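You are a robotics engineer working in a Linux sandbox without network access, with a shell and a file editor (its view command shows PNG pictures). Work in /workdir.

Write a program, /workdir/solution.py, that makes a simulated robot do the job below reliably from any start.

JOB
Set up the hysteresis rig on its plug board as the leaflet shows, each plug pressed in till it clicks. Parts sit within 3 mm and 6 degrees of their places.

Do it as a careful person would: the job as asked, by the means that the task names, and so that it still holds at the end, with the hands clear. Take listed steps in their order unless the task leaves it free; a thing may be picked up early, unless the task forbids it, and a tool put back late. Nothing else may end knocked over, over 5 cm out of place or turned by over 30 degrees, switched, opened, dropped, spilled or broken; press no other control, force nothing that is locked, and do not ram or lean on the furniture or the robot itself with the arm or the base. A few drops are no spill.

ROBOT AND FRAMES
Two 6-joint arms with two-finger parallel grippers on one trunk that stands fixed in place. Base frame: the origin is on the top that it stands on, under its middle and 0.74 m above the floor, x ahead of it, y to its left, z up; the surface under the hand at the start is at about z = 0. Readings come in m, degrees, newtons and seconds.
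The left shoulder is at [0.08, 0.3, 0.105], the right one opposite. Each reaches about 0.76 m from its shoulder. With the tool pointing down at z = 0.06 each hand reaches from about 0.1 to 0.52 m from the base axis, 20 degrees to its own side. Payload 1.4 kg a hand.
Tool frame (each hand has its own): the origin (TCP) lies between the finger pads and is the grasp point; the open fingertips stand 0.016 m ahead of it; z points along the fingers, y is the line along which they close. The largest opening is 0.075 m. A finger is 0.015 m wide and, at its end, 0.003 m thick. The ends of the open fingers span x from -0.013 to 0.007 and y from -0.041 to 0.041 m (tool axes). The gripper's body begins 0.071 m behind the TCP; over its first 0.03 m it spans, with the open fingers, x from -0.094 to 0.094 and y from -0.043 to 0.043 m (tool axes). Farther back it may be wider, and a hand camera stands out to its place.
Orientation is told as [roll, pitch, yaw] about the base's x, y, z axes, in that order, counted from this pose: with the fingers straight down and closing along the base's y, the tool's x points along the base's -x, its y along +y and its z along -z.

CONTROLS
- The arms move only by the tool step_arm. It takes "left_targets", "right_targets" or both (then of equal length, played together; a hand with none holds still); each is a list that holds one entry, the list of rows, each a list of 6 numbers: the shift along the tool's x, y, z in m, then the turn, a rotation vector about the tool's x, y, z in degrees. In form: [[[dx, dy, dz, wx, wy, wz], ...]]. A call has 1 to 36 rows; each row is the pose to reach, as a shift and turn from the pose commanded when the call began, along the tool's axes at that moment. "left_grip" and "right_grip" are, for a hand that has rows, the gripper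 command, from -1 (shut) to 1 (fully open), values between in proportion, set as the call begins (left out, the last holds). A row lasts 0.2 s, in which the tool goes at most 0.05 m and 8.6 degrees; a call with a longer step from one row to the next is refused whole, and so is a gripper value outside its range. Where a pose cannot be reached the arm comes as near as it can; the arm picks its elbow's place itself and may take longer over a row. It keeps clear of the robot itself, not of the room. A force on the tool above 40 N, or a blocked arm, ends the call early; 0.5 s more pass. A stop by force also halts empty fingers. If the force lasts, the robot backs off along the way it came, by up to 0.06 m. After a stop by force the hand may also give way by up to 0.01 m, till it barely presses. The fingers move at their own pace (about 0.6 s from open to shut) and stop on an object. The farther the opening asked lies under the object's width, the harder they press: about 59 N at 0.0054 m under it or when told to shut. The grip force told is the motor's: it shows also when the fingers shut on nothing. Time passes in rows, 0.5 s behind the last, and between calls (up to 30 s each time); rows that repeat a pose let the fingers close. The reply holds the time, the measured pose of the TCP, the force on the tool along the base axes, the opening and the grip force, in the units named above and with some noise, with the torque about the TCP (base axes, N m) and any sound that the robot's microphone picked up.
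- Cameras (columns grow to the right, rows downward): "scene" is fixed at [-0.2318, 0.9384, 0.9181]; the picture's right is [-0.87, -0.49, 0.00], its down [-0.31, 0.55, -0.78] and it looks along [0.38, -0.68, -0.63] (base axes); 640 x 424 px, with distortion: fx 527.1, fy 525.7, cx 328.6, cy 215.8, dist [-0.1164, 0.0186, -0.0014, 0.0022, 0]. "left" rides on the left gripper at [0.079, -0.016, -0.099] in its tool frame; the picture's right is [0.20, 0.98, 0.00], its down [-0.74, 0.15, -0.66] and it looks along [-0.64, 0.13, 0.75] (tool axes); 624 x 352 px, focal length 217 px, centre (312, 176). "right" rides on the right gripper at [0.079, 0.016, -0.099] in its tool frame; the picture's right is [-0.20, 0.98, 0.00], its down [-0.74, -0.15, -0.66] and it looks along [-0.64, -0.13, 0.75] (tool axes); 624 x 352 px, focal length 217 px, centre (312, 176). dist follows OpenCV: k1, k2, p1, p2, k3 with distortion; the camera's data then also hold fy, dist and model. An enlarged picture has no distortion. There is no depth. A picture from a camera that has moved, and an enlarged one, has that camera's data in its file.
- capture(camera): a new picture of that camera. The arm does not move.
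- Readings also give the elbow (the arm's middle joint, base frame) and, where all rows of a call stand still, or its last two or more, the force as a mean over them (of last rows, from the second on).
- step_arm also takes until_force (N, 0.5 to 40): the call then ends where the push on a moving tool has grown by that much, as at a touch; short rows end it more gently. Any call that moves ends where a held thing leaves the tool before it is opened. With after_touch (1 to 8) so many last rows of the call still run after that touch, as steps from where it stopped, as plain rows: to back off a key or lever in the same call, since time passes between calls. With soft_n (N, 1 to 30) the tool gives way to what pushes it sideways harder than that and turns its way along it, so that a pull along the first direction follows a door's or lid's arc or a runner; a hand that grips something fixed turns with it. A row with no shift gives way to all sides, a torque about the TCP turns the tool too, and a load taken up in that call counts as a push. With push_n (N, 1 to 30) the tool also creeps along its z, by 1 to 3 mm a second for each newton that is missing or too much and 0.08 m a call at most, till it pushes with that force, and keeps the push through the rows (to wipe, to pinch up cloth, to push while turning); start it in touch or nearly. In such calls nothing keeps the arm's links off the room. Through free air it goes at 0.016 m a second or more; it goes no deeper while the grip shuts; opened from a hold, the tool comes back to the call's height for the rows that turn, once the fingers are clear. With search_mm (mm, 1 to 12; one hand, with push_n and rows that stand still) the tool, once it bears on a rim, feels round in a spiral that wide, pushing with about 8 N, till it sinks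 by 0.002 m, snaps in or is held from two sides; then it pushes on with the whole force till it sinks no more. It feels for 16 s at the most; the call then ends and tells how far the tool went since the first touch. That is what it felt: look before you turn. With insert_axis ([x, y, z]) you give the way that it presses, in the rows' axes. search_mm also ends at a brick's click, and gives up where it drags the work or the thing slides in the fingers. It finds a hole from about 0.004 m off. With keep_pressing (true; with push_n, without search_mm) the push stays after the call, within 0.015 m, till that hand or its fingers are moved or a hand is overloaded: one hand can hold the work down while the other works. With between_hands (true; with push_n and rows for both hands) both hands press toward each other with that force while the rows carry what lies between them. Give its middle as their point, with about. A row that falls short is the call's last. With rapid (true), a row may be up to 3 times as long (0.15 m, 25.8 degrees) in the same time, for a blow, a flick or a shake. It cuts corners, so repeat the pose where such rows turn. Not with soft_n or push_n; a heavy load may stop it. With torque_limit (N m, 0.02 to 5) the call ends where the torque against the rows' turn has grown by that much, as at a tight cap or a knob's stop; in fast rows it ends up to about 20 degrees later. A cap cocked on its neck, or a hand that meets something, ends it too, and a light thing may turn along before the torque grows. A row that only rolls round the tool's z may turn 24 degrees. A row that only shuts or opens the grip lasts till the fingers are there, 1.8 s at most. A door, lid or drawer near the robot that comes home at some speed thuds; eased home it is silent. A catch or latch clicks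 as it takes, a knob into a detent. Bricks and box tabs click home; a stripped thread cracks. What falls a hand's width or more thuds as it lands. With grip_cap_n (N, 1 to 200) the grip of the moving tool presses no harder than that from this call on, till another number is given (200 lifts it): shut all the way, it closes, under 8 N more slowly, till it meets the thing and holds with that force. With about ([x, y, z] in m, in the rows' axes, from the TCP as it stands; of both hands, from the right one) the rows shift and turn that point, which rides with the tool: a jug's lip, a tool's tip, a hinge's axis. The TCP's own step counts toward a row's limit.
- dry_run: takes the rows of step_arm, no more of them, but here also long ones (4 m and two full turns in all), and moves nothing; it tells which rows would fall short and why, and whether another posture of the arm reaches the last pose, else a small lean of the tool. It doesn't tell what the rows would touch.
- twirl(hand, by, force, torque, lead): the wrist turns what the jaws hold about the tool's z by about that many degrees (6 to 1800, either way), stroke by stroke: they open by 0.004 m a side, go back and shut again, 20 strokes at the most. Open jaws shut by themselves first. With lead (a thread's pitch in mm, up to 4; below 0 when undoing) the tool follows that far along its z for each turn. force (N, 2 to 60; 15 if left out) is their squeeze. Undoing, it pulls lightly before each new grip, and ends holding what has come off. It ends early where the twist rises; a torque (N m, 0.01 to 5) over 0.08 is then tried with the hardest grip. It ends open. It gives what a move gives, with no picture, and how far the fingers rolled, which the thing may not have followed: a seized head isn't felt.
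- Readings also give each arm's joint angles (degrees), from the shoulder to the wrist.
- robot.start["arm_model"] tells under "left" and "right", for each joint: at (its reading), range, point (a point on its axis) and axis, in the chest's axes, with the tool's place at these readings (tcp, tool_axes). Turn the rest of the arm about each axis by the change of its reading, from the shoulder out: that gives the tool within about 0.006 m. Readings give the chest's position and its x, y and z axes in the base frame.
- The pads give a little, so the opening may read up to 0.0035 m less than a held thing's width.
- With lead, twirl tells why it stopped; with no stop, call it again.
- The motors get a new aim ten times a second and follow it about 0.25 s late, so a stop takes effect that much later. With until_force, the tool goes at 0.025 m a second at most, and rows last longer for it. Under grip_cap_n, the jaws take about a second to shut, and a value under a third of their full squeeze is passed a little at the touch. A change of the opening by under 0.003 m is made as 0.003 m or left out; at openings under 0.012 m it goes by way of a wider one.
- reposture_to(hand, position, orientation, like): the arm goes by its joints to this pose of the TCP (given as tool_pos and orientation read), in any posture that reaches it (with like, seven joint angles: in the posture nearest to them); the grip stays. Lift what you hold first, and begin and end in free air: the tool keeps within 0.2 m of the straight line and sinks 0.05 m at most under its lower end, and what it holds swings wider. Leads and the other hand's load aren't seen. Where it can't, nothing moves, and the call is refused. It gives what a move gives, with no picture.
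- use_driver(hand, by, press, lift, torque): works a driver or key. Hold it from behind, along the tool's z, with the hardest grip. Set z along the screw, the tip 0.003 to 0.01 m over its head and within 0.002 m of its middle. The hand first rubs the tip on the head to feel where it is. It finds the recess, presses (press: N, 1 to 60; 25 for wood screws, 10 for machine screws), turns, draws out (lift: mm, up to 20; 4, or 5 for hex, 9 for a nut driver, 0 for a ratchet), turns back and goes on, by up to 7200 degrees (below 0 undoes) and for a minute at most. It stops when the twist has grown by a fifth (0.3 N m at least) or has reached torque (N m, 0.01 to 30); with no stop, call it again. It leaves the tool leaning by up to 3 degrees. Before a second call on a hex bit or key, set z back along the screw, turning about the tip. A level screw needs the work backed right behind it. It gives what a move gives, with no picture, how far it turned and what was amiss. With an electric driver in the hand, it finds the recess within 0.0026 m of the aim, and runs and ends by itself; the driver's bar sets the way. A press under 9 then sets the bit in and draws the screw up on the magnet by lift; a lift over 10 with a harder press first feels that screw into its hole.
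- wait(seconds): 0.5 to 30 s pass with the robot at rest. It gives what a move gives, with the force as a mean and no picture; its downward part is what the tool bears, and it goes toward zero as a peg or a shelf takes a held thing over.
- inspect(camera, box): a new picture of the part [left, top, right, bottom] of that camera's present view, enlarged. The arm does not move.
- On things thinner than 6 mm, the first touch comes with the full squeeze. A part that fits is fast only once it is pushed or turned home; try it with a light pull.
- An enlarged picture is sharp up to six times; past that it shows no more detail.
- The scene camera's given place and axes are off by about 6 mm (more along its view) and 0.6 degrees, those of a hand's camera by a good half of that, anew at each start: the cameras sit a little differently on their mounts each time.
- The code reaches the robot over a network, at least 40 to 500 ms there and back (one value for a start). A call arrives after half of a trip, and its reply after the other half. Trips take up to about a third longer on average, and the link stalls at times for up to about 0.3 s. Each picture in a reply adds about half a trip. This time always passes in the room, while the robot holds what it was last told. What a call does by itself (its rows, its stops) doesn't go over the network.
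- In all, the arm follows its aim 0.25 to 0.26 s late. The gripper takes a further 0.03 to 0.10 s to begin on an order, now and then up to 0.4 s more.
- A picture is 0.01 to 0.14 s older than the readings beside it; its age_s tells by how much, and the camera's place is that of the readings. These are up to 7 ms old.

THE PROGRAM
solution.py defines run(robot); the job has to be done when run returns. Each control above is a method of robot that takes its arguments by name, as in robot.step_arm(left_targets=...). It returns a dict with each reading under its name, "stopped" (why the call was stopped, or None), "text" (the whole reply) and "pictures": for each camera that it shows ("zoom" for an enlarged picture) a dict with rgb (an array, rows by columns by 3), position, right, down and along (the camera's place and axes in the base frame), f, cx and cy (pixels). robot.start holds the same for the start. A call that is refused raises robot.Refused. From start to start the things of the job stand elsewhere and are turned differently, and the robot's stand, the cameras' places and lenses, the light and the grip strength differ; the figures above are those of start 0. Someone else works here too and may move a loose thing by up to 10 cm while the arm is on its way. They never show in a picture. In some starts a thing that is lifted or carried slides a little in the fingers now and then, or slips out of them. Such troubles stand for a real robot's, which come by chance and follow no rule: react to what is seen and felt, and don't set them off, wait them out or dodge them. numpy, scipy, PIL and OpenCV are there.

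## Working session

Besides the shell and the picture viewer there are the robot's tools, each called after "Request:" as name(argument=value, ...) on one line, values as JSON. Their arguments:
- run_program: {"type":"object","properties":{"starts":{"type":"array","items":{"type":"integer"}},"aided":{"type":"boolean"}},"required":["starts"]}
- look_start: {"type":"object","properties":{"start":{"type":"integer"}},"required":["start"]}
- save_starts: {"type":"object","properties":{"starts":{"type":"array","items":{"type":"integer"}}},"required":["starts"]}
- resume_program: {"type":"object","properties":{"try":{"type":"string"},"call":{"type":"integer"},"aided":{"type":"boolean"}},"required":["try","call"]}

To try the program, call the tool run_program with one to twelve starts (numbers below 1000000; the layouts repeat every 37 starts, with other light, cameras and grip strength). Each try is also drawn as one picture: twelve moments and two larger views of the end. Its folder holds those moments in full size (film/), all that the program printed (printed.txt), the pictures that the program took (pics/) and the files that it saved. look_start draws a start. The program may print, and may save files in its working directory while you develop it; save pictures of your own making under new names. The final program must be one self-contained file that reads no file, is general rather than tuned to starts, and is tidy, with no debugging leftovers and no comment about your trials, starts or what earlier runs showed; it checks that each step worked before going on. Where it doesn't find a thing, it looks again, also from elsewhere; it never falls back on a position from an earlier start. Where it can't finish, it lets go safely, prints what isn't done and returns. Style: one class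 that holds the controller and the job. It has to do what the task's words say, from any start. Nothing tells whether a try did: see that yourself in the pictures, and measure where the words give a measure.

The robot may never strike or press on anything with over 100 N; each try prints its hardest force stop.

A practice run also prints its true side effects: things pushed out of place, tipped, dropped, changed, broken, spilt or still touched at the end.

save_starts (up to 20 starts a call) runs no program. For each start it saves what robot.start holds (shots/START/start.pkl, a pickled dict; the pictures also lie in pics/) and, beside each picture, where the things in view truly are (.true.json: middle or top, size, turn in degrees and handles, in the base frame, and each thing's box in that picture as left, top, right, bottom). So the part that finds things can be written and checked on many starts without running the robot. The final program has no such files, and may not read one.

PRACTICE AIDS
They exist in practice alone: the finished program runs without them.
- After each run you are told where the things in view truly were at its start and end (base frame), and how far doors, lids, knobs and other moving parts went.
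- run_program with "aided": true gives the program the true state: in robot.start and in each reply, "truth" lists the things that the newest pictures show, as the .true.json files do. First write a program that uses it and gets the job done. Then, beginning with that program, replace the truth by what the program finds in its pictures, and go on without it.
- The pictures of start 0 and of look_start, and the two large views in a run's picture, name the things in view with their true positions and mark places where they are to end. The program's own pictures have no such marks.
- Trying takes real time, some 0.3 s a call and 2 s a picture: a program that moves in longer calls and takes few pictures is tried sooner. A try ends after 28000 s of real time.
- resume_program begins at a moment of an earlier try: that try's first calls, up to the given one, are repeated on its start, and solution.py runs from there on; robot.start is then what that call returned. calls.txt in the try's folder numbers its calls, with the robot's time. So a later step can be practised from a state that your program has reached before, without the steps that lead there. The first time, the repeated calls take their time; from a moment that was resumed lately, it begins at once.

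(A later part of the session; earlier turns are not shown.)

```bash
cd /workdir; ls src dev data; wc -l src/*.py
```

```text
data:
cal0.pkl
cal1.pkl
cal10.pkl
cal11.pkl
cal13.pkl
cal15.pkl
cal18.pkl
cal2.pkl
cal3.pkl
cal4.pkl
cal9.pkl
col.pkl
fac11.pkl
sg0.pkl
sg1.pkl
sg10.pkl
sg13.pkl
sg15.pkl
sg18.pkl
sg2.pkl
sg3.pkl
sg4.pkl
sg9.pkl
th0.pkl
th1.pkl
th10.pkl
th13.pkl
th15.pkl
th18.pkl
th2.pkl
th3.pkl
th4.pkl
th9.pkl

dev:
build.sh
e1.py
fitarm.py
kin.py
lib.py
mont.py
pnp.py
rect.py
t1.py
t10.py
t11.py
t12.py
t13.py
t14.py
t15.py
t16.py
t17.py
t18.py
t2.py
t3.py
t4.py
t5.py
t6.py
t7.py
t8.py
t9.py
v1.py
v2.py
v3.py
v4.py
v5.py
x1.py
x2.py

src:
a_geom.py
b_shapes.py
c_vision.py
d_calib.py
e_find.py
  142 src/a_geom.py
  217 src/b_shapes.py
  184 src/c_vision.py
   57 src/d_calib.py
  173 src/e_find.py
  773 total
```

```bash
cd /workdir; cat src/a_geom.py src/b_shapes.py
```

```text
"""Sets up the hysteresis rig on its plug board.

Poses are 4 x 4 matrices in the table's frame, in metres; shapes are written in millimetres and angles in degrees.
"""
import itertools
from types import SimpleNamespace as Record

import cv2
import numpy as np
from scipy.spatial import ConvexHull
from scipy.spatial.transform import Rotation

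MM = 1e-3
DEG = np.pi / 180
HANDS = ("left", "right")
SIDE = {"left": 1, "right": -1}
OTHER = {"left": "right", "right": "left"}


# ---------------------------------------------------------------- poses

def shift(x=0.0, y=0.0, z=0.0):
    pose = np.eye(4)
    pose[:3, 3] = x, y, z
    return pose


def turn(axis, degrees):
    """Rotation about axis 0, 1 or 2; an array of angles gives an array of poses."""
    angle = np.asarray(degrees, float) * DEG
    pose = np.zeros(angle.shape + (4, 4))
    i, j = (axis + 1) % 3, (axis + 2) % 3
    pose[..., axis, axis] = pose[..., 3, 3] = 1
    pose[..., i, i] = pose[..., j, j] = np.cos(angle)
    pose[..., j, i] = np.sin(angle)
    pose[..., i, j] = -np.sin(angle)
    return pose


def inverse(pose):
    return np.linalg.inv(pose)


def pose_of(twist):
    """Pose from a shift and a rotation vector."""
    pose = shift(*twist[:3])
    pose[:3, :3] = cv2.Rodrigues(np.array(twist[3:], float))[0]
    return pose


def twist_of(pose):
    return np.r_[pose[:3, 3], Rotation.from_matrix(pose[:3, :3]).as_rotvec()]


def apart(a, b):
    """Distance and angle between two poses."""
    twist = twist_of(inverse(a) @ b)
    return np.linalg.norm(twist[:3]), np.linalg.norm(twist[3:]) / DEG


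def carry(pose, points):
    return points @ np.swapaxes(pose[..., :3, :3], -1, -2) + pose[..., None, :3, 3]


def unit(vectors):
    return vectors / (np.linalg.norm(vectors, axis=-1, keepdims=True) + 1e-12)


def stiffness(millimetres, degrees):
    """Information matrix of a pose from its standard deviations, given for all axes or for each."""
    return np.diag(np.r_[np.ones(3) * millimetres * MM, np.ones(3) * degrees * DEG] ** -2.0)


def loosened(information, slack):
    """What is left of a measurement's information when its viewpoint has this slack (an information matrix)."""
    return information - information @ np.linalg.solve(information + slack, information)


DOWN = turn(1, 180)


# ---------------------------------------------------------------- the arms

UPPER_ARM, FOREARM, FOREARM_BEND, WRIST, HAND, CRANK = 0.264, 0.2523, 13.77, 0.0739, 0.1666, 0.043
JOINT_LOW = np.array([-100, -85, 8, -88, -88, -118.0])
JOINT_HIGH = np.array([100, 110, 170, 88, 88, 118.0])
LINK_MASSES = ((1, 1.2, 0.13), (2, 1.0, 0.125), (3, 0.45, 0.06), (4, 0.4, 0.03), (5, 0.7, 0.075))


def arm_root(hand):
    return np.array([0.06, 0.3 * SIDE[hand], 0.105])


def link_poses(hand, joints):
    """Poses of the six links and of the tool."""
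    q = np.moveaxis(np.asarray(joints, float), -1, 0)
    steps = (shift(*arm_root(hand)) @ turn(2, q[0]), shift(x=0.02) @ turn(1, q[1]),
             shift(z=UPPER_ARM) @ turn(1, q[2] - FOREARM_BEND), shift(z=FOREARM) @ turn(1, q[3] + FOREARM_BEND),
             shift(z=WRIST) @ turn(0, q[4]), turn(2, -q[5]), shift(CRANK, 0, HAND))
    return list(itertools.accumulate(steps, np.matmul))


def forward(hand, joints):
    return link_poses(hand, joints)[-1]


def backward(hand, tool):
    """Joint angles for one tool pose or many; NaN where the arm is too short."""
    wrist = tool[..., :3, 3] - HAND * tool[..., :3, 2] - CRANK * tool[..., :3, 0] - arm_root(hand)
    swing = np.arctan2(wrist[..., 1], wrist[..., 0]) / DEG
    local = turn(2, -swing) @ tool
    lean = -np.arcsin(np.clip(local[..., 1, 2], -1, 1)) / DEG
    pitch = np.arctan2(local[..., 0, 2], local[..., 2, 2]) % (2 * np.pi)
    rest = turn(0, -lean) @ turn(1, -pitch / DEG) @ local
    roll = -np.arctan2(rest[..., 1, 0], rest[..., 0, 0]) / DEG
    out = np.hypot(wrist[..., 0], wrist[..., 1]) - 0.02 - WRIST * np.sin(pitch)
    up = wrist[..., 2] - WRIST * np.cos(pitch)
    cosine = (out ** 2 + up ** 2 - UPPER_ARM ** 2 - FOREARM ** 2) / (2 * UPPER_ARM * FOREARM)
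    bend = np.arccos(np.where(abs(cosine) < 1, cosine, np.nan))
    shoulder = (np.arctan2(out, up) - np.arctan2(FOREARM * np.sin(bend), UPPER_ARM + FOREARM * np.cos(bend))) / DEG
    elbow = bend / DEG + FOREARM_BEND
    return np.stack([swing, shoulder, elbow, pitch / DEG - shoulder - elbow, lean, roll], -1)


def joint_room(joints):
    """Degrees left to the nearest joint limit; a nearly straight elbow counts as one."""
    room = np.minimum(joints - JOINT_LOW, JOINT_HIGH - joints)
    room[..., 2] = np.minimum(room[..., 2], joints[..., 2] - FOREARM_BEND - 14)
    return np.nan_to_num(room.min(-1), nan=-99)


def gravity_torques(hand, joints):
    links = link_poses(hand, joints)
    torques = np.zeros(np.shape(joints))
    for joint, column in ((1, 1), (2, 1), (3, 1), (4, 0)):
        axis = links[joint][..., :3, column]
        for link, mass, along in LINK_MASSES[joint - 1:]:
            lever = links[link][..., :3, 3] + along * links[link][..., :3, 2] - links[joint][..., :3, 3]
            torques[..., joint] += 9.81 * mass * (axis[..., 1] * lever[..., 0] - axis[..., 0] * lever[..., 1])
    return torques


# ---------------------------------------------------------------- shapes

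TABLE_COLOUR = np.array([0.86, 1.0, 0.945])
# Tones are redness, yellowness and brightness, once the camera's colour cast is taken out.
PALETTE = {"table": [(-0.14, -0.02, 0.78), (-0.14, -0.02, 0.55), (-0.15, 0, 0.36)],
           "white": [(0, 0.01, 1), (0, 0, 0.75), (0.01, 0.02, 0.56), (0.07, 0.13, 0.55)],
           "dark": [(-0.01, -0.03, 0.15), (-0.03, -0.06, 0.38), (0.1, 0.2, 0.16), (-0.09, 0, 0.2), (0.04, 0.08, 0.27)],
           "wood": [(0.12, 0.26, 0.92), (0.17, 0.36, 0.85), (0.17, 0.36, 0.6), (0.16, 0.33, 0.4)],
           "yellow": [(0.1, 0.6, 0.85), (0.14, 0.9, 0.8), (0.2, 1.3, 0.6), (0.12, 0.8, 0.45), (0.22, 1.1, 0.45)],
           "orange": [(0.45, 0.55, 0.9), (0.58, 0.8, 0.85), (0.67, 1, 0.6), (0.56, 0.75, 0.5), (0.38, 0.53, 0.5), (0.42, 0.5, 0.25)],
           "green": [(-0.4, 0.05, 0.7), (-0.65, 0.1, 0.5), (-0.45, 0.27, 0.3), (-0.4, 0.1, 0.35)],
           "red": [(0.6, 0.28, 0.85), (0.85, 0.47, 0.75), (1, 0.6, 0.55), (0.72, 0.42, 0.4)],
           "blue": [(-0.22, -0.45, 0.8), (-0.4, -0.75, 0.75), (-0.3, -0.6, 0.35)]}
LABEL = {name: index for index, name in enumerate([*PALETTE, "unseen", "metal", "paper"])}
CORNERS = np.array(list(itertools.product((-1, 1), repeat=3)), float)
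OUTLINE, CREASE, DARK_INSIDE, DARK_LINE = range(4)


def convex(points):
    """A convex solid as its corners and outward planes."""
    points = np.array(points, float)
    return Record(corners=points, planes=np.unique(ConvexHull(points).equations.round(6), axis=0))


def placed(solids, pose):
    back = inverse(pose)
    return [Record(corners=carry(pose, s.corners), planes=s.planes @ back) for s in solids]


def clearance(points, solids):
    """How far each point lies outside of the nearest solid (a lower bound, negative inside)."""
    result = np.full(points.shape[:-1], 1.0)
    low, high = points.reshape(-1, 3).min(0) - 0.03, points.reshape(-1, 3).max(0) + 0.03
    for solid in solids:
        a, b = solid.corners.min(0), solid.corners.max(0)
        if (a > high).any() or (b < low).any():
            continue
        near = ((points > a - 0.03) & (points < b + 0.03)).all(-1)
        result[near] = np.minimum(result[near], (points[near] @ solid.planes[:, :3].T + solid.planes[:, 3]).max(-1))
    return result


def hidden(eye, points, solids, margin=0.0, short=0.0):
    """Which points cannot be seen from the eye; the solids grow by margin and the sight lines stop short."""
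    result = np.zeros(len(points), bool)
    rays = points - eye
    length = np.linalg.norm(rays, axis=1)
    rays = rays / length[:, None]
    for solid in solids:
        middle = solid.corners.mean(0)
        radius = np.linalg.norm(solid.corners - middle, axis=1).max() + 2 * max(margin, 0)
        along = rays @ (middle - eye)
        near = np.flatnonzero(((middle - eye) @ (middle - eye) - along ** 2 < radius ** 2)
                              & (along - radius < length) & ~result)
        if len(near):
            height = solid.planes[:, :3] @ eye + solid.planes[:, 3] - margin
            slope = rays[near] @ solid.planes[:, :3].T + 1e-12
            enter = np.where(slope < 0, -height / slope, 0.004).max(1)
            leave = np.where(slope > 0, -height / slope, 9).min(1)
            result[near] = enter < np.minimum(leave, length[near] - short)
    return result


def stroke(path, kind, step=4.0):
    """Marks along a printed line or colour border; the dark side of a border is on the left."""
    marks = []
    for a, b in zip(np.array(path[:-1], float), np.array(path[1:], float)):
        count = max(1, round(np.linalg.norm(b - a) / step))
        marks += [np.r_[(a + (b - a) * (i + 0.5) / count) * MM, unit(b - a), kind] for i in range(count)]
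    return marks


def dot(x, y, z, radius):
    return [np.r_[np.array([x + radius * np.cos(a), y + radius * np.sin(a), z]) * MM, -np.sin(a), np.cos(a), 0, DARK_INSIDE]
            for a in np.arange(8) * np.pi / 4]


def spread_out(points, count):
    """So many of the points, as far from one another as can be."""
    chosen, distance = [], np.linalg.norm(points - points.mean(0), axis=1)
    for _ in range(count):
        chosen.append(points[distance.argmax()])
        distance = np.minimum(distance if len(chosen) > 1 else 9, np.linalg.norm(points - chosen[-1], axis=1))
    return np.array(chosen)


def build(blocks, marks=(), step=2.5):
    """A shape from blocks (x0, x1, y0, y1, z0, z1, edge radius, colour) and marks printed on faces that look up."""
    spans = np.sort(np.array([b[:6] for b in blocks], float).reshape(-1, 3, 2), axis=2) * MM
    middles, halves = spans.mean(2), (spans[..., 1] - spans[..., 0]) / 2
    solids = [convex(m + h * CORNERS) for m, h in zip(middles, halves)]
    edges, colours = [], []
    for middle, half, block in zip(middles, halves, blocks):
        radius = block[6] * MM
        for axis, s, t in itertools.product(range(3), (-1, 1), (-1, 1)):
            along, a, b = np.eye(3)[axis], s * np.eye(3)[(axis + 1) % 3], t * np.eye(3)[(axis + 2) % 3]
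            length = 2 * (half[axis] - radius)
            count = round(length / (step * MM))
            for i in range(count):
                point = middle + (a + b) * half + along * length * ((i + 0.5) / count - 0.5)
                probes = point + 0.2 * MM * np.array([a - b, b - a, a + b])
                if (abs(probes[:, None] - middles) < halves).all(2).any():
                    continue
                edges.append(np.r_[point - (a + b) * radius, along, a, b, radius])
                colours.append(LABEL[block[7]])
    edges, colours = np.array(edges), np.array(colours)
    corners = np.concatenate([s.corners for s in solids])
    outline = edges[:, :3] + (edges[:, 6:9] + edges[:, 9:12]) * edges[:, 12:]
    body = outline[colours != LABEL["metal"]]
    return Record(solids=solids, edges=edges, colours=colours, marks=np.array(marks).reshape(-1, 7),
                  outline=np.r_[spread_out(outline, 70), corners], body=spread_out(body, 36), half=np.ptp(body, axis=0) / 2,
                  middle=(body.min(0) + body.max(0)) / 2)


BOARD_TOP, BLOCK_TOP, TRAY_TOP = 26, 20, 8
SOCKETS = {"link": [(-92, 40), (92, 40), (-60, -52), (0, -52), (60, -52)],
           "white": [(-140, 40)], "yellow": [(-120, -52)], "orange": [(140, 40)], "green": [(120, -52)]}
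CRADLE_Y, LEG_X = 40, 34
BLOCK_SOCKETS = list(itertools.product((-52, 0, 52), (-66, 0, 66)))


def board_shape():
    z = BOARD_TOP
    blocks = [(-165, 165, -95, 95, 10, z, 0, "white")]
    wires = [[(-116, -61.5), (-64, -61.5)], [(-56, -61.5), (-4, -61.5)], [(4, -42.5), (56, -42.5)], [(64, -61.5), (116, -61.5)]]
    marks = []
    for s in (-1, 1):
        blocks += [(s * 44.7, s * 49.5, 24.5, 55.5, z, 38, 0, "dark"), (s * 14, s * 44.7, 24.5, 29.3, z, 38, 0, "dark"),
                   (s * 14, s * 44.7, 50.7, 55.5, z, 38, 0, "dark")]
        wires += [[(s * x, y) for x, y in wire] for wire in (
            [(140, 54), (140, 72), (157, 72), (157, -15), (120, -15), (120, -38)], [(88, 49.5), (56, 49.5)],
            [(136, 30.5), (96, 30.5)], [(34, 18), (34, -5), (60, -5), (60, -38)])]
    for wire in wires:
        marks += stroke([(x, y, z) for x, y in wire], DARK_LINE)
    for x, y in sum(SOCKETS.values(), []):
        marks += dot(x, y - 9.5, z, 2.1) + dot(x, y + 9.5, z, 2.1)
    return build(blocks, marks, step=5)


def block_shape():
    marks = [m for x, y in BLOCK_SOCKETS for d in (-9.5, 9.5) for m in dot(x, y + d, BLOCK_TOP, 2.3)]
    return build([(-85, 85, -105, 105, 0, BLOCK_TOP, 1, "wood")], marks, step=5)


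def plug_shape(colour):
    pins = [(-2, 2, y - 2, y + 2, -14, 0, 1.9, "metal") for y in (-9.5, 9.5)]
    return build([(-8.85, 8.85, -17.85, 17.85, 0, 27.5, 1.4, colour)] + pins, step=2)


def coil_shape(colour):
    blocks = []
    for z0, z1, outer, tint in ((-20, -16.6, 21.5, colour), (-16.6, 16.6, 20.3, "orange"), (16.6, 20, 21.5, colour)):
        for s in (-1, 1):
            blocks += [(-outer, outer, s * 10.6, s * outer, z0, z1, 0, tint), (s * 10.6, s * outer, -10.6, 10.6, z0, z1, 0, tint)]
    return build(blocks)


def core_shape():
    return build([(-44, 44, -10, 10, 0, 20, 0.4, "dark")] + [(s * 24, s * 44, -10, 10, 20, 70, 0.4, "dark") for s in (-1, 1)])


def yoke_shape():
    blocks = [(-44, 44, -10, 10, 0, 20, 0.4, "dark")]
    for s in (-1, 1):
        blocks += [(s * 44, s * 47.8, -13.8, 13.8, -7, 12, 0.7, "dark")]
        blocks += [(s * 26, s * 44, t * 10, t * 13.8, -7, 12, 0.7, "dark") for t in (-1, 1)]
    return build(blocks)


def leaflet_shape():
    lines = [[(x, -145, 0), (x, 118, 0)] for x in (-103, -2, 100)] + [[(-203, y, 0), (200, y, 0)] for y in (-13.5, 118.5)]
    return build([(-212, 212, -152.5, 152.5, -4, 0, 0, "white")], sum((stroke(line, DARK_LINE, 12) for line in lines), []), step=8)


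SHAPES = {"board": board_shape(), "leaflet": leaflet_shape(), "block": block_shape(), "tray": build([(-85, 85, -105, 105, 0, TRAY_TOP, 2.8, "wood")], step=5),
          "link": plug_shape("dark"), "core": core_shape(), "yoke": yoke_shape(),
          **{colour: plug_shape(colour) for colour in ("white", "yellow", "orange", "green")},
          **{colour: coil_shape(colour) for colour in ("red", "blue")}}


def finger_solids(side):
    """A finger whose pad lies at y = 0, from its cross-sections (z, back edge, thickness)."""
    sections = ((16, -5, 3), (-14, -32, 8), (-38, -57, 17.5), (-53, -94, 23), (-69, -94, 25))
    return [convex([np.array([x, side * y, z]) * MM for z, back, thick in pair for x in (back, 7) for y in (0, thick)])
            for pair in zip(sections, sections[1:])]


def cuboid(x0, x1, y0, y1, z0, z1):
    return convex(np.array(list(itertools.product((x0, x1), (y0, y1), (z0, z1)))) * MM)


FINGERS = {side: finger_solids(side) for side in (-1, 1)}
PALM = [cuboid(-94, 7, -43, 43, -90, -60), cuboid(-94, -14, -29, 29, -195, -90)]
CAMERA = {hand: [cuboid(68, 97, -16 * s - 14, -16 * s + 14, -123, -94)] for hand, s in SIDE.items()}
STALK = {hand: [cuboid(-14, 68, -8 * s - 12, -8 * s + 12, -124, -104)] for hand, s in SIDE.items()}


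def gripper_solids(width):
    return placed(FINGERS[-1], shift(y=-width / 2)) + placed(FINGERS[1], shift(y=width / 2)) + PALM


def fingers_shape(width, sections=((15.5, -4, 2.5), (0, -19, 5.2), (-14, -32, 8), (-25, -42, 12), (-45, -70, 20)), front=7, recess=(0, 0, 0, 0.4, 2.2)):
    """The two fingers' edges that the hand's camera sees, from their cross-sections (z, back edge, thickness)."""
    edges = []
    for side in (-1, 1):
        rings = np.array([[(front, r, z), (front, thick, z), (back, thick, z), (back, r, z)] for (z, back, thick), r in zip(sections, recess)], float)
        rings[..., 1] = (rings[..., 1] + width / MM / 2) * side
        lines = [(rings[0, 0], rings[0, 1], (1, 0, 0), (0, 0, 1)), (rings[0, 0], rings[0, 3], (0, -side, 0), (0, 0, 1))]
        for a, b in zip(rings, rings[1:]):
            lines += [(a[1], b[1], (1, 0, 0), unit(np.cross(a[1] - b[1], (side, 0, 0)))),
                      (a[3], b[3], (0, -side, 0), unit(np.cross(a[3] - b[3], (0, 1, 0))))]
        for start, end, a, b in lines:
            count = max(2, round(np.linalg.norm(end - start) / 1.5))
            edges += [np.r_[(start + (end - start) * (i + 0.5) / count) * MM, unit(end - start), a, b, 0] for i in range(count)]
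    return Record(edges=np.array(edges), colours=np.full(len(edges), LABEL["dark"]), marks=np.zeros((0, 7)), solids=[])
```

```bash
cd /workdir; cat src/c_vision.py src/d_calib.py src/e_find.py
```

```text
# ---------------------------------------------------------------- pictures and colours

TONE_LOW, TONE_STEP, TONE_COUNT = np.array([-1, -1.2, 0]), np.array([0.02, 0.04, 0.04]), (115, 75, 32)


def label_table():
    tones = TONE_LOW + TONE_STEP * (np.moveaxis(np.indices(TONE_COUNT), 0, -1) + 0.5)
    distances = [np.min([(((tones - tone) / (0.06, 0.09, 0.14)) ** 2).sum(-1) for tone in own], 0) for own in PALETTE.values()]
    return np.argmin(distances, 0).astype(np.uint8)


LABEL_TABLE = label_table()


def labelled(rgb, cast):
    colours = cv2.GaussianBlur(rgb.astype(np.float32), (0, 0), 1.0) / cast.astype(np.float32)
    colours *= 0.8 / max(np.percentile(colours[::4, ::4].max(2), 88), 120)
    red, green, blue = np.moveaxis(np.log(colours + 0.04), 2, 0)
    tones = red - green, (red + green) / 2 - blue, colours.max(2)
    return LABEL_TABLE[tuple(np.clip((tone - low) / step, 0, count - 1).astype(int)
                             for tone, low, step, count in zip(tones, TONE_LOW, TONE_STEP, TONE_COUNT))]


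def colour_cast(views):
    """The camera's cast, from the commonest greenish colour where the table is."""
    spots = np.mgrid[0.1:0.5:0.01, -0.5:0.5:0.01, 0:1].reshape(3, -1).T
    colours = []
    for view in views:
        pixels, depth = project(view, carry(inverse(view.pose), spots))
        colours.append(sample(view.blurred, pixels[None])[0, in_picture(view, pixels) & (depth > 0.1)])
    colours = np.concatenate(colours) + 1.0
    ratios = (colours / colours[:, 1:2])[colours[:, 1] > 100]
    ratios = ratios[(abs(ratios - TABLE_COLOUR) < 0.13).all(1)]
    trials = ratios[::len(ratios) // 200 + 1]
    near = abs(ratios - trials[:, None]).max(2) < 0.02
    return ratios[near[near.sum(1).argmax()]].mean(0) / TABLE_COLOUR


def paint(view, solids, margin):
    """Marks the pixels that these solids cover as unseen."""
    mask = np.zeros_like(view.labels)
    for solid in solids:
        pixels, depth = project(view, carry(inverse(view.pose), solid.corners))
        if depth.min() > 0.02:
            cv2.fillConvexPoly(mask, cv2.convexHull(pixels.round().astype(np.int32)), 1)
    size = 2 * round(margin * view.f / 0.12) + 1
    view.labels[cv2.dilate(mask, np.ones((size, size), np.uint8)) > 0] = LABEL["unseen"]


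def labels_at(view, pixels):
    height, width = view.labels.shape
    column, row = np.moveaxis(np.clip(pixels, -1, 9999).round().astype(int), -1, 0)
    inside = (column >= 0) & (column < width) & (row >= 0) & (row < height)
    return np.where(inside, view.labels[row % height, column % width], LABEL["unseen"])


# ---------------------------------------------------------------- fitting shapes to pictures

def project(view, points):
    """Pixels and depths of points given in the camera's frame."""
    depth = np.maximum(points[..., 2], 1e-3)
    return points[..., :2] / depth[..., None] * view.f + view.centre, depth


def sample(image, pixels):
    flat = pixels.reshape(-1, pixels.shape[-2], 2).astype(np.float32)
    values = cv2.remap(image, flat, None, cv2.INTER_LINEAR, borderMode=cv2.BORDER_REPLICATE)
    return values.reshape(pixels.shape[:-1] + image.shape[2:])


def in_picture(view, pixels, border=3):
    return (pixels > border).all(-1) & (pixels < np.array(view.image.shape[1::-1]) - 1 - border).all(-1)


def features(view, shape, pose, obstacles):
    """The edges and marks of a shape that this view shows: points, directions, outward normals (shape's frame), kinds."""
    relative = inverse(view.pose) @ pose
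    eye = inverse(relative)[:3, 3]
    point, along, a, b, radius = np.split(shape.edges, (3, 6, 9, 12), axis=1)
    sight = unit(eye - point)
    face_a, face_b = (sight * a).sum(1), (sight * b).sum(1)
    outline = face_a * face_b < 0
    normal = unit(np.cross(along, sight))
    normal *= np.sign((normal * (a + b)).sum(1, keepdims=True))
    point = point + radius * np.where(outline[:, None], normal, (a + b) / np.sqrt(2))
    keep = np.where(outline, True, np.minimum(face_a, face_b) > 0.15)
    marks = shape.marks[unit(eye - shape.marks[:, :3])[:, 2] > 0.3]
    found = Record(point=np.r_[point[keep], marks[:, :3]], along=np.r_[along[keep], marks[:, 3:6]],
                   normal=np.r_[normal[keep], np.cross(marks[:, 3:6], (0, 0, 1))],
                   kind=np.r_[np.where(outline, OUTLINE, CREASE)[keep], marks[:, 6]],
                   colour=np.r_[shape.colours[keep], np.full(len(marks), shape.colours[0])])
    pixels, depth = project(view, carry(relative, found.point))
    keep = in_picture(view, pixels) & (depth > 0.03)
    beside = found.point + found.normal * 0.3 * MM * (found.kind == OUTLINE)[:, None]
    keep[keep] = ~hidden(eye, beside[keep], shape.solids, -0.1 * MM, 3 * MM * (radius.max() > 0))
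    keep[keep] = ~hidden(view.pose[:3, 3], carry(pose, found.point[keep]), obstacles, 0.7 * MM, 4 * MM)
    return Record(**{name: values[keep] for name, values in vars(found).items()})


def match(view, found, relative, reach):
    """Looks for each feature within reach of where it should be: where it is, across which direction, and how clearly."""
    pixels, depth = project(view, carry(relative, found.point))
    tangent = unit(project(view, carry(relative, found.point + found.along * 0.1 * MM))[0] - pixels)
    across = tangent[:, ::-1] * (1, -1)
    outward = project(view, carry(relative, found.point + found.normal * 0.1 * MM))[0] - pixels
    across *= np.where((across * outward).sum(1) < 0, -1, 1)[:, None]
    span = max(2.0, reach * view.f / np.median(depth))
    step = max(0.6, span / 12)
    count = int(np.ceil(span / step))
    offsets = np.arange(-count - 4, count + 5) * step
    line = pixels[:, None] + offsets[:, None] * across[:, None]
    image = view.image if step < 1.5 else view.blurred
    profile = sum(sample(image, line + k * max(step, 1) * tangent[:, None]) / 765 for k in (-1, 0, 1))
    grey = profile.mean(2)
    level = 2 * grey.mean(1, keepdims=True) + 0.25
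    slope = (profile[:, 4:-2] - profile[:, 2:-4]) / level[..., None]
    kind = found.kind[:, None]
    response = np.where(kind == DARK_LINE, (np.minimum(grey[:, :-6], grey[:, 6:]) * 0.5 + (grey[:, :-6] + grey[:, 6:]) / 4
                                            - grey[:, 3:-3]) / level,
                        np.where(kind == DARK_INSIDE, slope.mean(2), np.sqrt((slope ** 2).mean(2))))
    strength = response[:, 1:-1] * ((response[:, 1:-1] >= response[:, :-2]) & (response[:, 1:-1] > response[:, 2:]))
    strength = np.maximum(strength, 0)
    alike = labels_at(view, line) == found.colour[:, None]
    plain = (found.kind != OUTLINE)[:, None] | (found.colour == LABEL["metal"])[:, None]
    inside, outside = alike[:, :-8] | plain, alike[:, 8:] & ~plain
    preference = np.where(inside, np.where(outside, 0.4, 1), 0.15)
    best = (np.sqrt(strength * preference) * np.exp(-0.5 * (offsets[4:-4] / span) ** 2)).argmax(1)
    rows = np.arange(len(best))
    low, peak, high = (response[rows, best + k] for k in range(3))
    offset = offsets[4:-4][best] + step * np.clip((high - low) / (2 * (2 * peak - low - high) + 1e-9), -0.5, 0.5)
    pixels = pixels + offset[:, None] * across
    around = (labels_at(view, pixels + 30 * outward) == found.colour) & (labels_at(view, pixels - 80 * outward) == found.colour)
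    fitting = np.where(found.kind >= DARK_INSIDE, 0.1 + 0.9 * around, 0.4 + 0.6 * inside[rows, best])
    clear = np.clip((strength[rows, best] - 0.008) / 0.03, 0, 1) * in_picture(view, pixels, 1) * fitting
    return Record(point=found.point, pixel=pixels, across=across, clear=clear, weight=np.where(found.kind == CREASE, 0.4, 1.0))


def normal_equations(view, matches, relative, tolerance):
    """Information, gradient and share of agreeing matches for a small motion of the shape in its own frame."""
    camera = carry(relative, matches.point)
    pixels, depth = project(view, camera)
    scale = depth / view.f
    error = ((matches.pixel - pixels) * matches.across).sum(1) * scale
    push = np.c_[matches.across, -(matches.across * camera[:, :2]).sum(1) / depth] @ relative[:3, :3]
    jacobian = np.c_[push, np.cross(matches.point, push)]
    noise = np.hypot(0.15 * MM, 0.3 * scale)
    agree = matches.clear * np.maximum(0, 1 - (error / np.maximum(tolerance, 4 * noise)) ** 2) ** 2
    weight = agree * matches.weight / noise ** 2 * min(1, 40 / len(error))
    return (jacobian.T * weight) @ jacobian, jacobian.T @ (weight * error), agree @ matches.weight, matches.weight.sum()


def fit(views, shape, pose, prior, reaches, obstacles=(), slack=None, anchor=None):
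    """Moves a shape until its edges lie on those of the pictures.

    prior is the information about the anchor pose (the first pose if none is given), reaches are the search ranges
    of the rounds in millimetres, and slack is the information about each view's own pose.
    """
    anchor = pose if anchor is None else anchor
    information, agreeing, total, seen_from = np.zeros((6, 6)), 0, 0, None
    tracks = [Record(view=view, back=inverse(view.pose), play=np.zeros(6)) for view in views]
    for reach in reaches:
        if seen_from is None or apart(seen_from, pose)[0] > 2 * MM or apart(seen_from, pose)[1] > 3:
            seen_from = pose
            for track in tracks:
                track.found = features(track.view, shape, pose, list(obstacles) + track.view.obstacles)
            showing = [track for track in tracks if len(track.found.point) > 5]
        for track in showing:
            track.matches = match(track.view, track.found, track.back @ pose @ pose_of(track.play), reach * MM)
        for tolerance in (1.4, 0.7):
            information, gradient, agreeing, total = np.zeros((6, 6)), np.zeros(6), 0, 0
            for track in showing:
                h, g, good, count = normal_equations(track.view, track.matches, track.back @ pose @ pose_of(track.play),
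                                                     tolerance * reach * MM)
                if slack is not None:
                    track.h, track.g = h, g + h @ track.play
                    h, g = loosened(h, slack), track.g - h @ np.linalg.solve(h + slack, track.g)
                information, gradient, agreeing, total = information + h, gradient + g, agreeing + good, total + count
            step = np.linalg.solve(information + prior, gradient + prior @ twist_of(inverse(pose) @ anchor))
            pose = pose @ pose_of(step)
            for track in showing if slack is not None else ():
                track.play = np.linalg.solve(track.h + slack, track.g - track.h @ step)
    return Record(pose=pose, information=information, count=total, score=agreeing / (total + 5))


# ---------------------------------------------------------------- where the hands truly are

STAND_SPREAD = np.r_[5 * MM, 5 * MM, 5 * MM, 1.5 * DEG, 1.5 * DEG, 0.5 * DEG]
OFFSET_SPREAD = 2.0
SAG, SAG_SPREAD = np.array([0, 0.05, 0.06, 0.22, 0.9, 0]), np.array([0, 0.04, 0.05, 0.2, 0.5, 0])
MOUNT_SPREAD = np.r_[4 * MM, 4 * MM, 5 * MM, 0.35 * DEG, 0.35 * DEG, 0.35 * DEG]
ERROR_COUNT = 42


def arm_errors(errors, hand):
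    """The stand's pose, the joints' offsets and sag, and the camera's shift, from errors counted in their spreads."""
    own = errors[6 + 18 * HANDS.index(hand):]
    return Record(stand=pose_of(errors[:6] * STAND_SPREAD), offset=own[:6] * OFFSET_SPREAD,
                  sag=SAG + own[6:12] * SAG_SPREAD, mount=pose_of(own[12:18] * MOUNT_SPREAD))


def true_tool(arm, hand, joints):
    return arm.stand @ forward(hand, joints + arm.offset + arm.sag * gravity_torques(hand, joints))


def joints_for(arm, hand, tool):
    """The joint readings at which the tool truly has this pose."""
    joints = backward(hand, inverse(arm.stand) @ tool) - arm.offset
    return joints - arm.sag * gravity_torques(hand, joints)


def calibrate(errors, slabs, sightings, mounts):
    """The errors and the slabs' places that best explain the sightings of the slabs and of the fingers."""
    names = list(slabs)
    groups = []
    for hand, name in itertools.product(HANDS, names + ["fingers"]):
        own = [s for s in sightings if (s.hand, s.name) == (hand, name)]
        if own:
            groups.append((hand, name, *(np.array([getattr(s, key) for s in own]) for key in ("joints", "seen", "root"))))

    def places(x):
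        return {name: slabs[name] @ shift(*step[:2] * 0.1) @ turn(2, step[2] * 20)
                for name, step in zip(names, x[ERROR_COUNT:].reshape(-1, 3))}

    def misses(x):
        arms, place, result = {hand: arm_errors(x, hand) for hand in HANDS}, places(x), []
        for hand, name, joints, seen, root in groups:
            shown = mounts[hand] @ arms[hand].mount @ seen
            miss = shown if name == "fingers" else inverse(place[name]) @ true_tool(arms[hand], hand, joints) @ shown
            twist = np.c_[miss[:, :3, 3], (miss - miss.swapaxes(1, 2))[:, (2, 0, 1), (1, 2, 0)] / 2]
            result.append((root @ twist[..., None])[..., 0])
        return np.concatenate(result)

    x = np.r_[errors, np.zeros(3 * len(names))]
    for bound in (300, 30, 10, 5, 4, 4):
        miss = misses(x)
        weight = np.repeat(1 / (1 + (miss ** 2).sum(1) / bound ** 2), 6)
        jacobian = np.stack([(misses(x + step) - miss).ravel() * 1e3 for step in np.eye(len(x)) * 1e-3], 1)
        x = x - np.linalg.solve((jacobian.T * weight) @ jacobian + np.eye(len(x)), jacobian.T @ (weight * miss.ravel()) + x)
    return x[:ERROR_COUNT], places(x), np.linalg.norm(misses(x), axis=1)


# ---------------------------------------------------------------- finding things

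CELL = 0.004
LEVELS = (0.009, 0.02, 0.032, 0.044)
FLOOR_PLAN = np.moveaxis(np.mgrid[0.1:0.62:CELL, -0.66:0.66:CELL], 0, -1)
UPRIGHTS = np.array([np.eye(4), turn(1, 180), turn(1, 90), turn(1, -90), turn(0, 90), turn(0, -90)])


def tally(views, points, solids=(), paper=()):
    """How much the views see of each colour at each point; white that may be the paper behind it is kept apart."""
    counts = np.zeros((len(points), len(LABEL)), np.float32)
    for view in views:
        eye = view.pose[:3, 3]
        pixels, depth = project(view, carry(inverse(view.pose), points))
        label = labels_at(view, pixels)
        seen = np.flatnonzero((label != LABEL["unseen"]) & (depth > 0.05) & (depth < 0.7))
        seen = seen[~hidden(eye, points[seen], solids)]
        white = seen[label[seen] == LABEL["white"]]
        label[white[hidden(eye, 3 * points[white] - 2 * eye, paper, 4 * MM)]] = LABEL["paper"]
        counts[seen, label[seen]] += np.minimum(view.f / depth[seen] / 1200, 1)
    return counts


def slab_guesses(views, name, planes, yaws):
    """The likeliest places of a flat, plain rectangle whose top lies in one of the planes, best first."""
    cell, (half_x, half_y) = 0.007, SHAPES[name].half[:2]
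    grid = np.moveaxis(np.mgrid[-0.75:0.75:cell, -0.75:0.75:cell, 0:1], 0, -1)[:, :, 0]
    patch = np.moveaxis(np.mgrid[-40:41, -40:41, 0:1], 0, -1)[:, :, 0] * cell
    guesses = []
    for plane in planes:
        counts = tally(views, carry(plane, grid.reshape(-1, 3)))
        evidence = (counts[:, SHAPES[name].colours[0]] - counts[:, LABEL["table"]]) / (counts.sum(1) + 0.2)
        for yaw in yaws:
            beyond = (abs(carry(turn(2, -yaw), patch)[..., :2]) - (half_x, half_y)).max(2)
            template = np.where(beyond < 0, 1.0, -1.5 * (beyond < 0.028))
            score = cv2.filter2D(evidence.reshape(grid.shape[:2]), -1, template / (beyond < 0).sum(), borderType=cv2.BORDER_CONSTANT)
            if name == "leaflet":
                score[:, abs(grid[0, :, 1]) > 0.01] = -9
            for i, j in np.argwhere((score == cv2.dilate(score, np.ones((15, 15)))) & (score > 0.2)):
                guesses.append((score[i, j], plane @ shift(*grid[i, j]) @ turn(2, yaw) @ shift(z=-SHAPES[name].solids[0].corners[:, 2].max())))
    kept = []
    for _, pose in sorted(guesses, key=lambda guess: -guess[0]):
        if pose[0, 3] < (0.75 if name == "leaflet" else 0.5) and all(apart(pose, other)[0] > 0.12 for other in kept):
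            kept.append(pose)
    return kept


def colour_map(views, solids, paper):
    """For each colour, the share of the views that see it, in every cell of the table at a few heights."""
    points = np.concatenate([np.c_[FLOOR_PLAN.reshape(-1, 2), np.full(FLOOR_PLAN.size // 2, z)] for z in LEVELS])
    counts = tally(views, points, solids, paper)
    total = counts.sum(1, keepdims=True) + 0.25
    shares = counts / total
    shares[:, LABEL["white"]] = counts[:, LABEL["white"]] / (total[:, 0] - 0.8 * counts[:, LABEL["paper"]])
    return Record(points=points, shares=shares)


def spots(colours, kind, taken):
    """The places where the colours suggest a part of this kind, likeliest first."""
    share = colours.shares[:, SHAPES[kind].colours[0]].copy()
    likely = np.flatnonzero(share > 0.2)
    if len(likely):
        share[likely[clearance(colours.points[likely], taken) < 5 * MM]] = 0
    share = share.reshape(len(LEVELS), *FLOOR_PLAN.shape[:2])
    inner, outer = (9, 27) if kind in ("red", "blue") else (3, 17) if kind in SOCKETS else (5, 41)
    plan = share.max(0)
    score = cv2.blur(plan ** 2, (inner, inner)) - 0.6 * cv2.blur(plan ** 2, (outer, outer))
    found = []
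    for i, j in np.argwhere((score == cv2.dilate(score, np.ones((7, 7)))) & (score > 0.14)):
        spot = np.r_[FLOOR_PLAN[i, j], LEVELS[share[:, max(i - 2, 0):i + 3, max(j - 2, 0):j + 3].sum((1, 2)).argmax()]]
        found.append((score[i, j], spot))
    return [spot for _, spot in sorted(found, key=lambda entry: -entry[0])]


def best_views(views, point, solids, count):
    """The sharpest views of a point, each from another side."""
    ranked = []
    for view in views:
        pixel, depth = project(view, carry(inverse(view.pose), point[None]))
        if (0.06 < depth[0] < 0.7 and in_picture(view, pixel, 0.012 * view.f / depth[0])[0]
                and labels_at(view, pixel)[0] != LABEL["unseen"] and not hidden(view.pose[:3, 3], point[None], solids, 0, 0.012)[0]):
            ranked.append((view.f / depth[0], view))
    chosen = []
    for _, view in sorted(ranked, key=lambda entry: -entry[0]):
        if all(np.linalg.norm(view.pose[:3, 3] - other.pose[:3, 3]) > 0.01 for other in chosen):
            chosen.append(view)
    return chosen[:count]


def ground_height(points, slabs):
    height = np.zeros(points.shape[:-1])
    for name, top in (("tray", TRAY_TOP), ("block", BLOCK_TOP), ("board", BOARD_TOP)):
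        if name in slabs:
            height[(abs(carry(inverse(slabs[name]), points)[..., :2]) < SHAPES[name].half[:2]).all(-1)] = top * MM
    return height


def plug_seats(slabs):
    """The poses of plugs pressed into the block's sockets and into the board's."""
    return ([slabs["block"] @ shift(x * MM, y * MM, BLOCK_TOP * MM) for x, y in BLOCK_SOCKETS]
            + [slabs["board"] @ shift(x * MM, y * MM, BOARD_TOP * MM) for x, y in sum(SOCKETS.values(), [])])


def recognise(views, kind, spot, slabs, solids, rng):
    """The pose near this spot in which a part of this kind explains the pictures best, or None."""
    shape = SHAPES[kind]
    views = best_views(views, spot, solids, 6)
    if len(views) < 2:
        return None
    near = [s for s in solids if clearance(spot[None], [s])[0] < 0.05 or kind not in SOCKETS]
    own = np.isin(np.arange(len(LABEL)), [*set(shape.colours), LABEL["unseen"]])
    distances = []
    for view in views:
        size = 2 * round(0.002 * view.f / np.linalg.norm(view.pose[:3, 3] - spot)) + 1
        inside = cv2.morphologyEx(own[view.labels].astype(np.uint8), cv2.MORPH_CLOSE, np.ones((size, size), np.uint8))
        distances.append(np.pad(cv2.distanceTransform(1 - inside, cv2.DIST_L2, 3)[1:-1, 1:-1], 1))

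    def overhang(poses):
        """How far the part would stick out of its colour in the pictures: 0 is not at all, 1 wholly."""
        points, costs = carry(poses, shape.body).reshape(-1, 3), []
        for view, distance in zip(views, distances):
            pixels, depth = project(view, carry(inverse(view.pose), points))
            cost = np.minimum(sample(distance, pixels.reshape(len(poses), -1, 2)).ravel() * depth / view.f / (5 * MM), 1)
            out = np.flatnonzero(cost > 0.1)
            cost[out[hidden(view.pose[:3, 3], points[out], near)]] = 0.1
            costs.append(cost.reshape(len(poses), -1).mean(1))
        return np.mean(np.sort(costs, axis=0)[:max(2, len(views) - 1)], axis=0)

    def rested(poses):
        points = carry(poses, shape.outline)
        poses[:, 2, 3] += (ground_height(points, slabs) - points[..., 2]).max(1)
        return poses

    def scattered(poses, millimetres, yaw, tilt):
        change = turn(2, rng.normal(0, yaw, len(poses)))
        for axis in (0, 1):
            change = change @ turn(axis, rng.normal(0, tilt, len(poses)) * (rng.random(len(poses)) < 0.5))
        middles = carry(poses, shape.middle[None])[:, 0]
        poses = change @ poses
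        poses[:, :3, 3] += middles + rng.normal(0, millimetres * MM, middles.shape) - carry(poses, shape.middle[None])[:, 0]
        return rested(poses)

    def distinct(poses, count):
        kept, outlines = [], []
        for pose in poses[np.argsort(overhang(poses))[:400]]:
            outline = carry(pose, shape.outline)
            if len(kept) < count and all(np.linalg.norm(outline[::4, None] - other, axis=2).min(1).max() > 9 * MM for other in outlines):
                kept.append(pose)
                outlines.append(outline)
        return np.array(kept)

    starts = shift(*spot) @ turn(2, rng.uniform(0, 360, 2400)) @ UPRIGHTS[rng.integers(0, 6, 2400)] @ shift(*-shape.middle)
    spread = 4 if kind in SOCKETS else 13
    poses = distinct(np.r_[scattered(starts[:1400], spread, 0, 4), scattered(starts[1400:], spread, 0, 30)], 14)
    for size, count in ((1, 10), (0.5, 7)):
        poses = distinct(np.r_[poses, scattered(np.repeat(poses, 60, 0), size * spread * 0.6, size * 12, size * 12)], count)
    trials = [(pose, False) for pose in poses]
    if kind in SOCKETS:
        trials += [(pose @ shift(z=2 * shape.middle[2]) @ turn(0, 180), False) for pose in poses[:3]]
        trials += [(seat, True) for seat in plug_seats(slabs) if np.linalg.norm(seat[:2, 3] - spot[:2]) < 0.02]
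    best = None
    for pose, seated in trials:
        found = fit(views, shape, pose, stiffness(0.4, 0.7) if seated else stiffness(3, 6), (4, 2.5, 1.5, 1), solids, stiffness(0.5, 0.3))
        points = carry(found.pose, shape.outline)
        gap = np.minimum(clearance(points, solids), points[:, 2]).min()
        misfit = 0 if seated else min(max(abs(gap) - 1.5 * MM, 0) / (20 * MM), 0.5)
        found.seated, found.merit = seated, found.score - overhang(found.pose[None])[0] - misfit
        found.evidence = (found.merit - 0.25) * found.count ** 0.5
        if best is None or found.evidence > best.evidence:
            best = found
    return best
```

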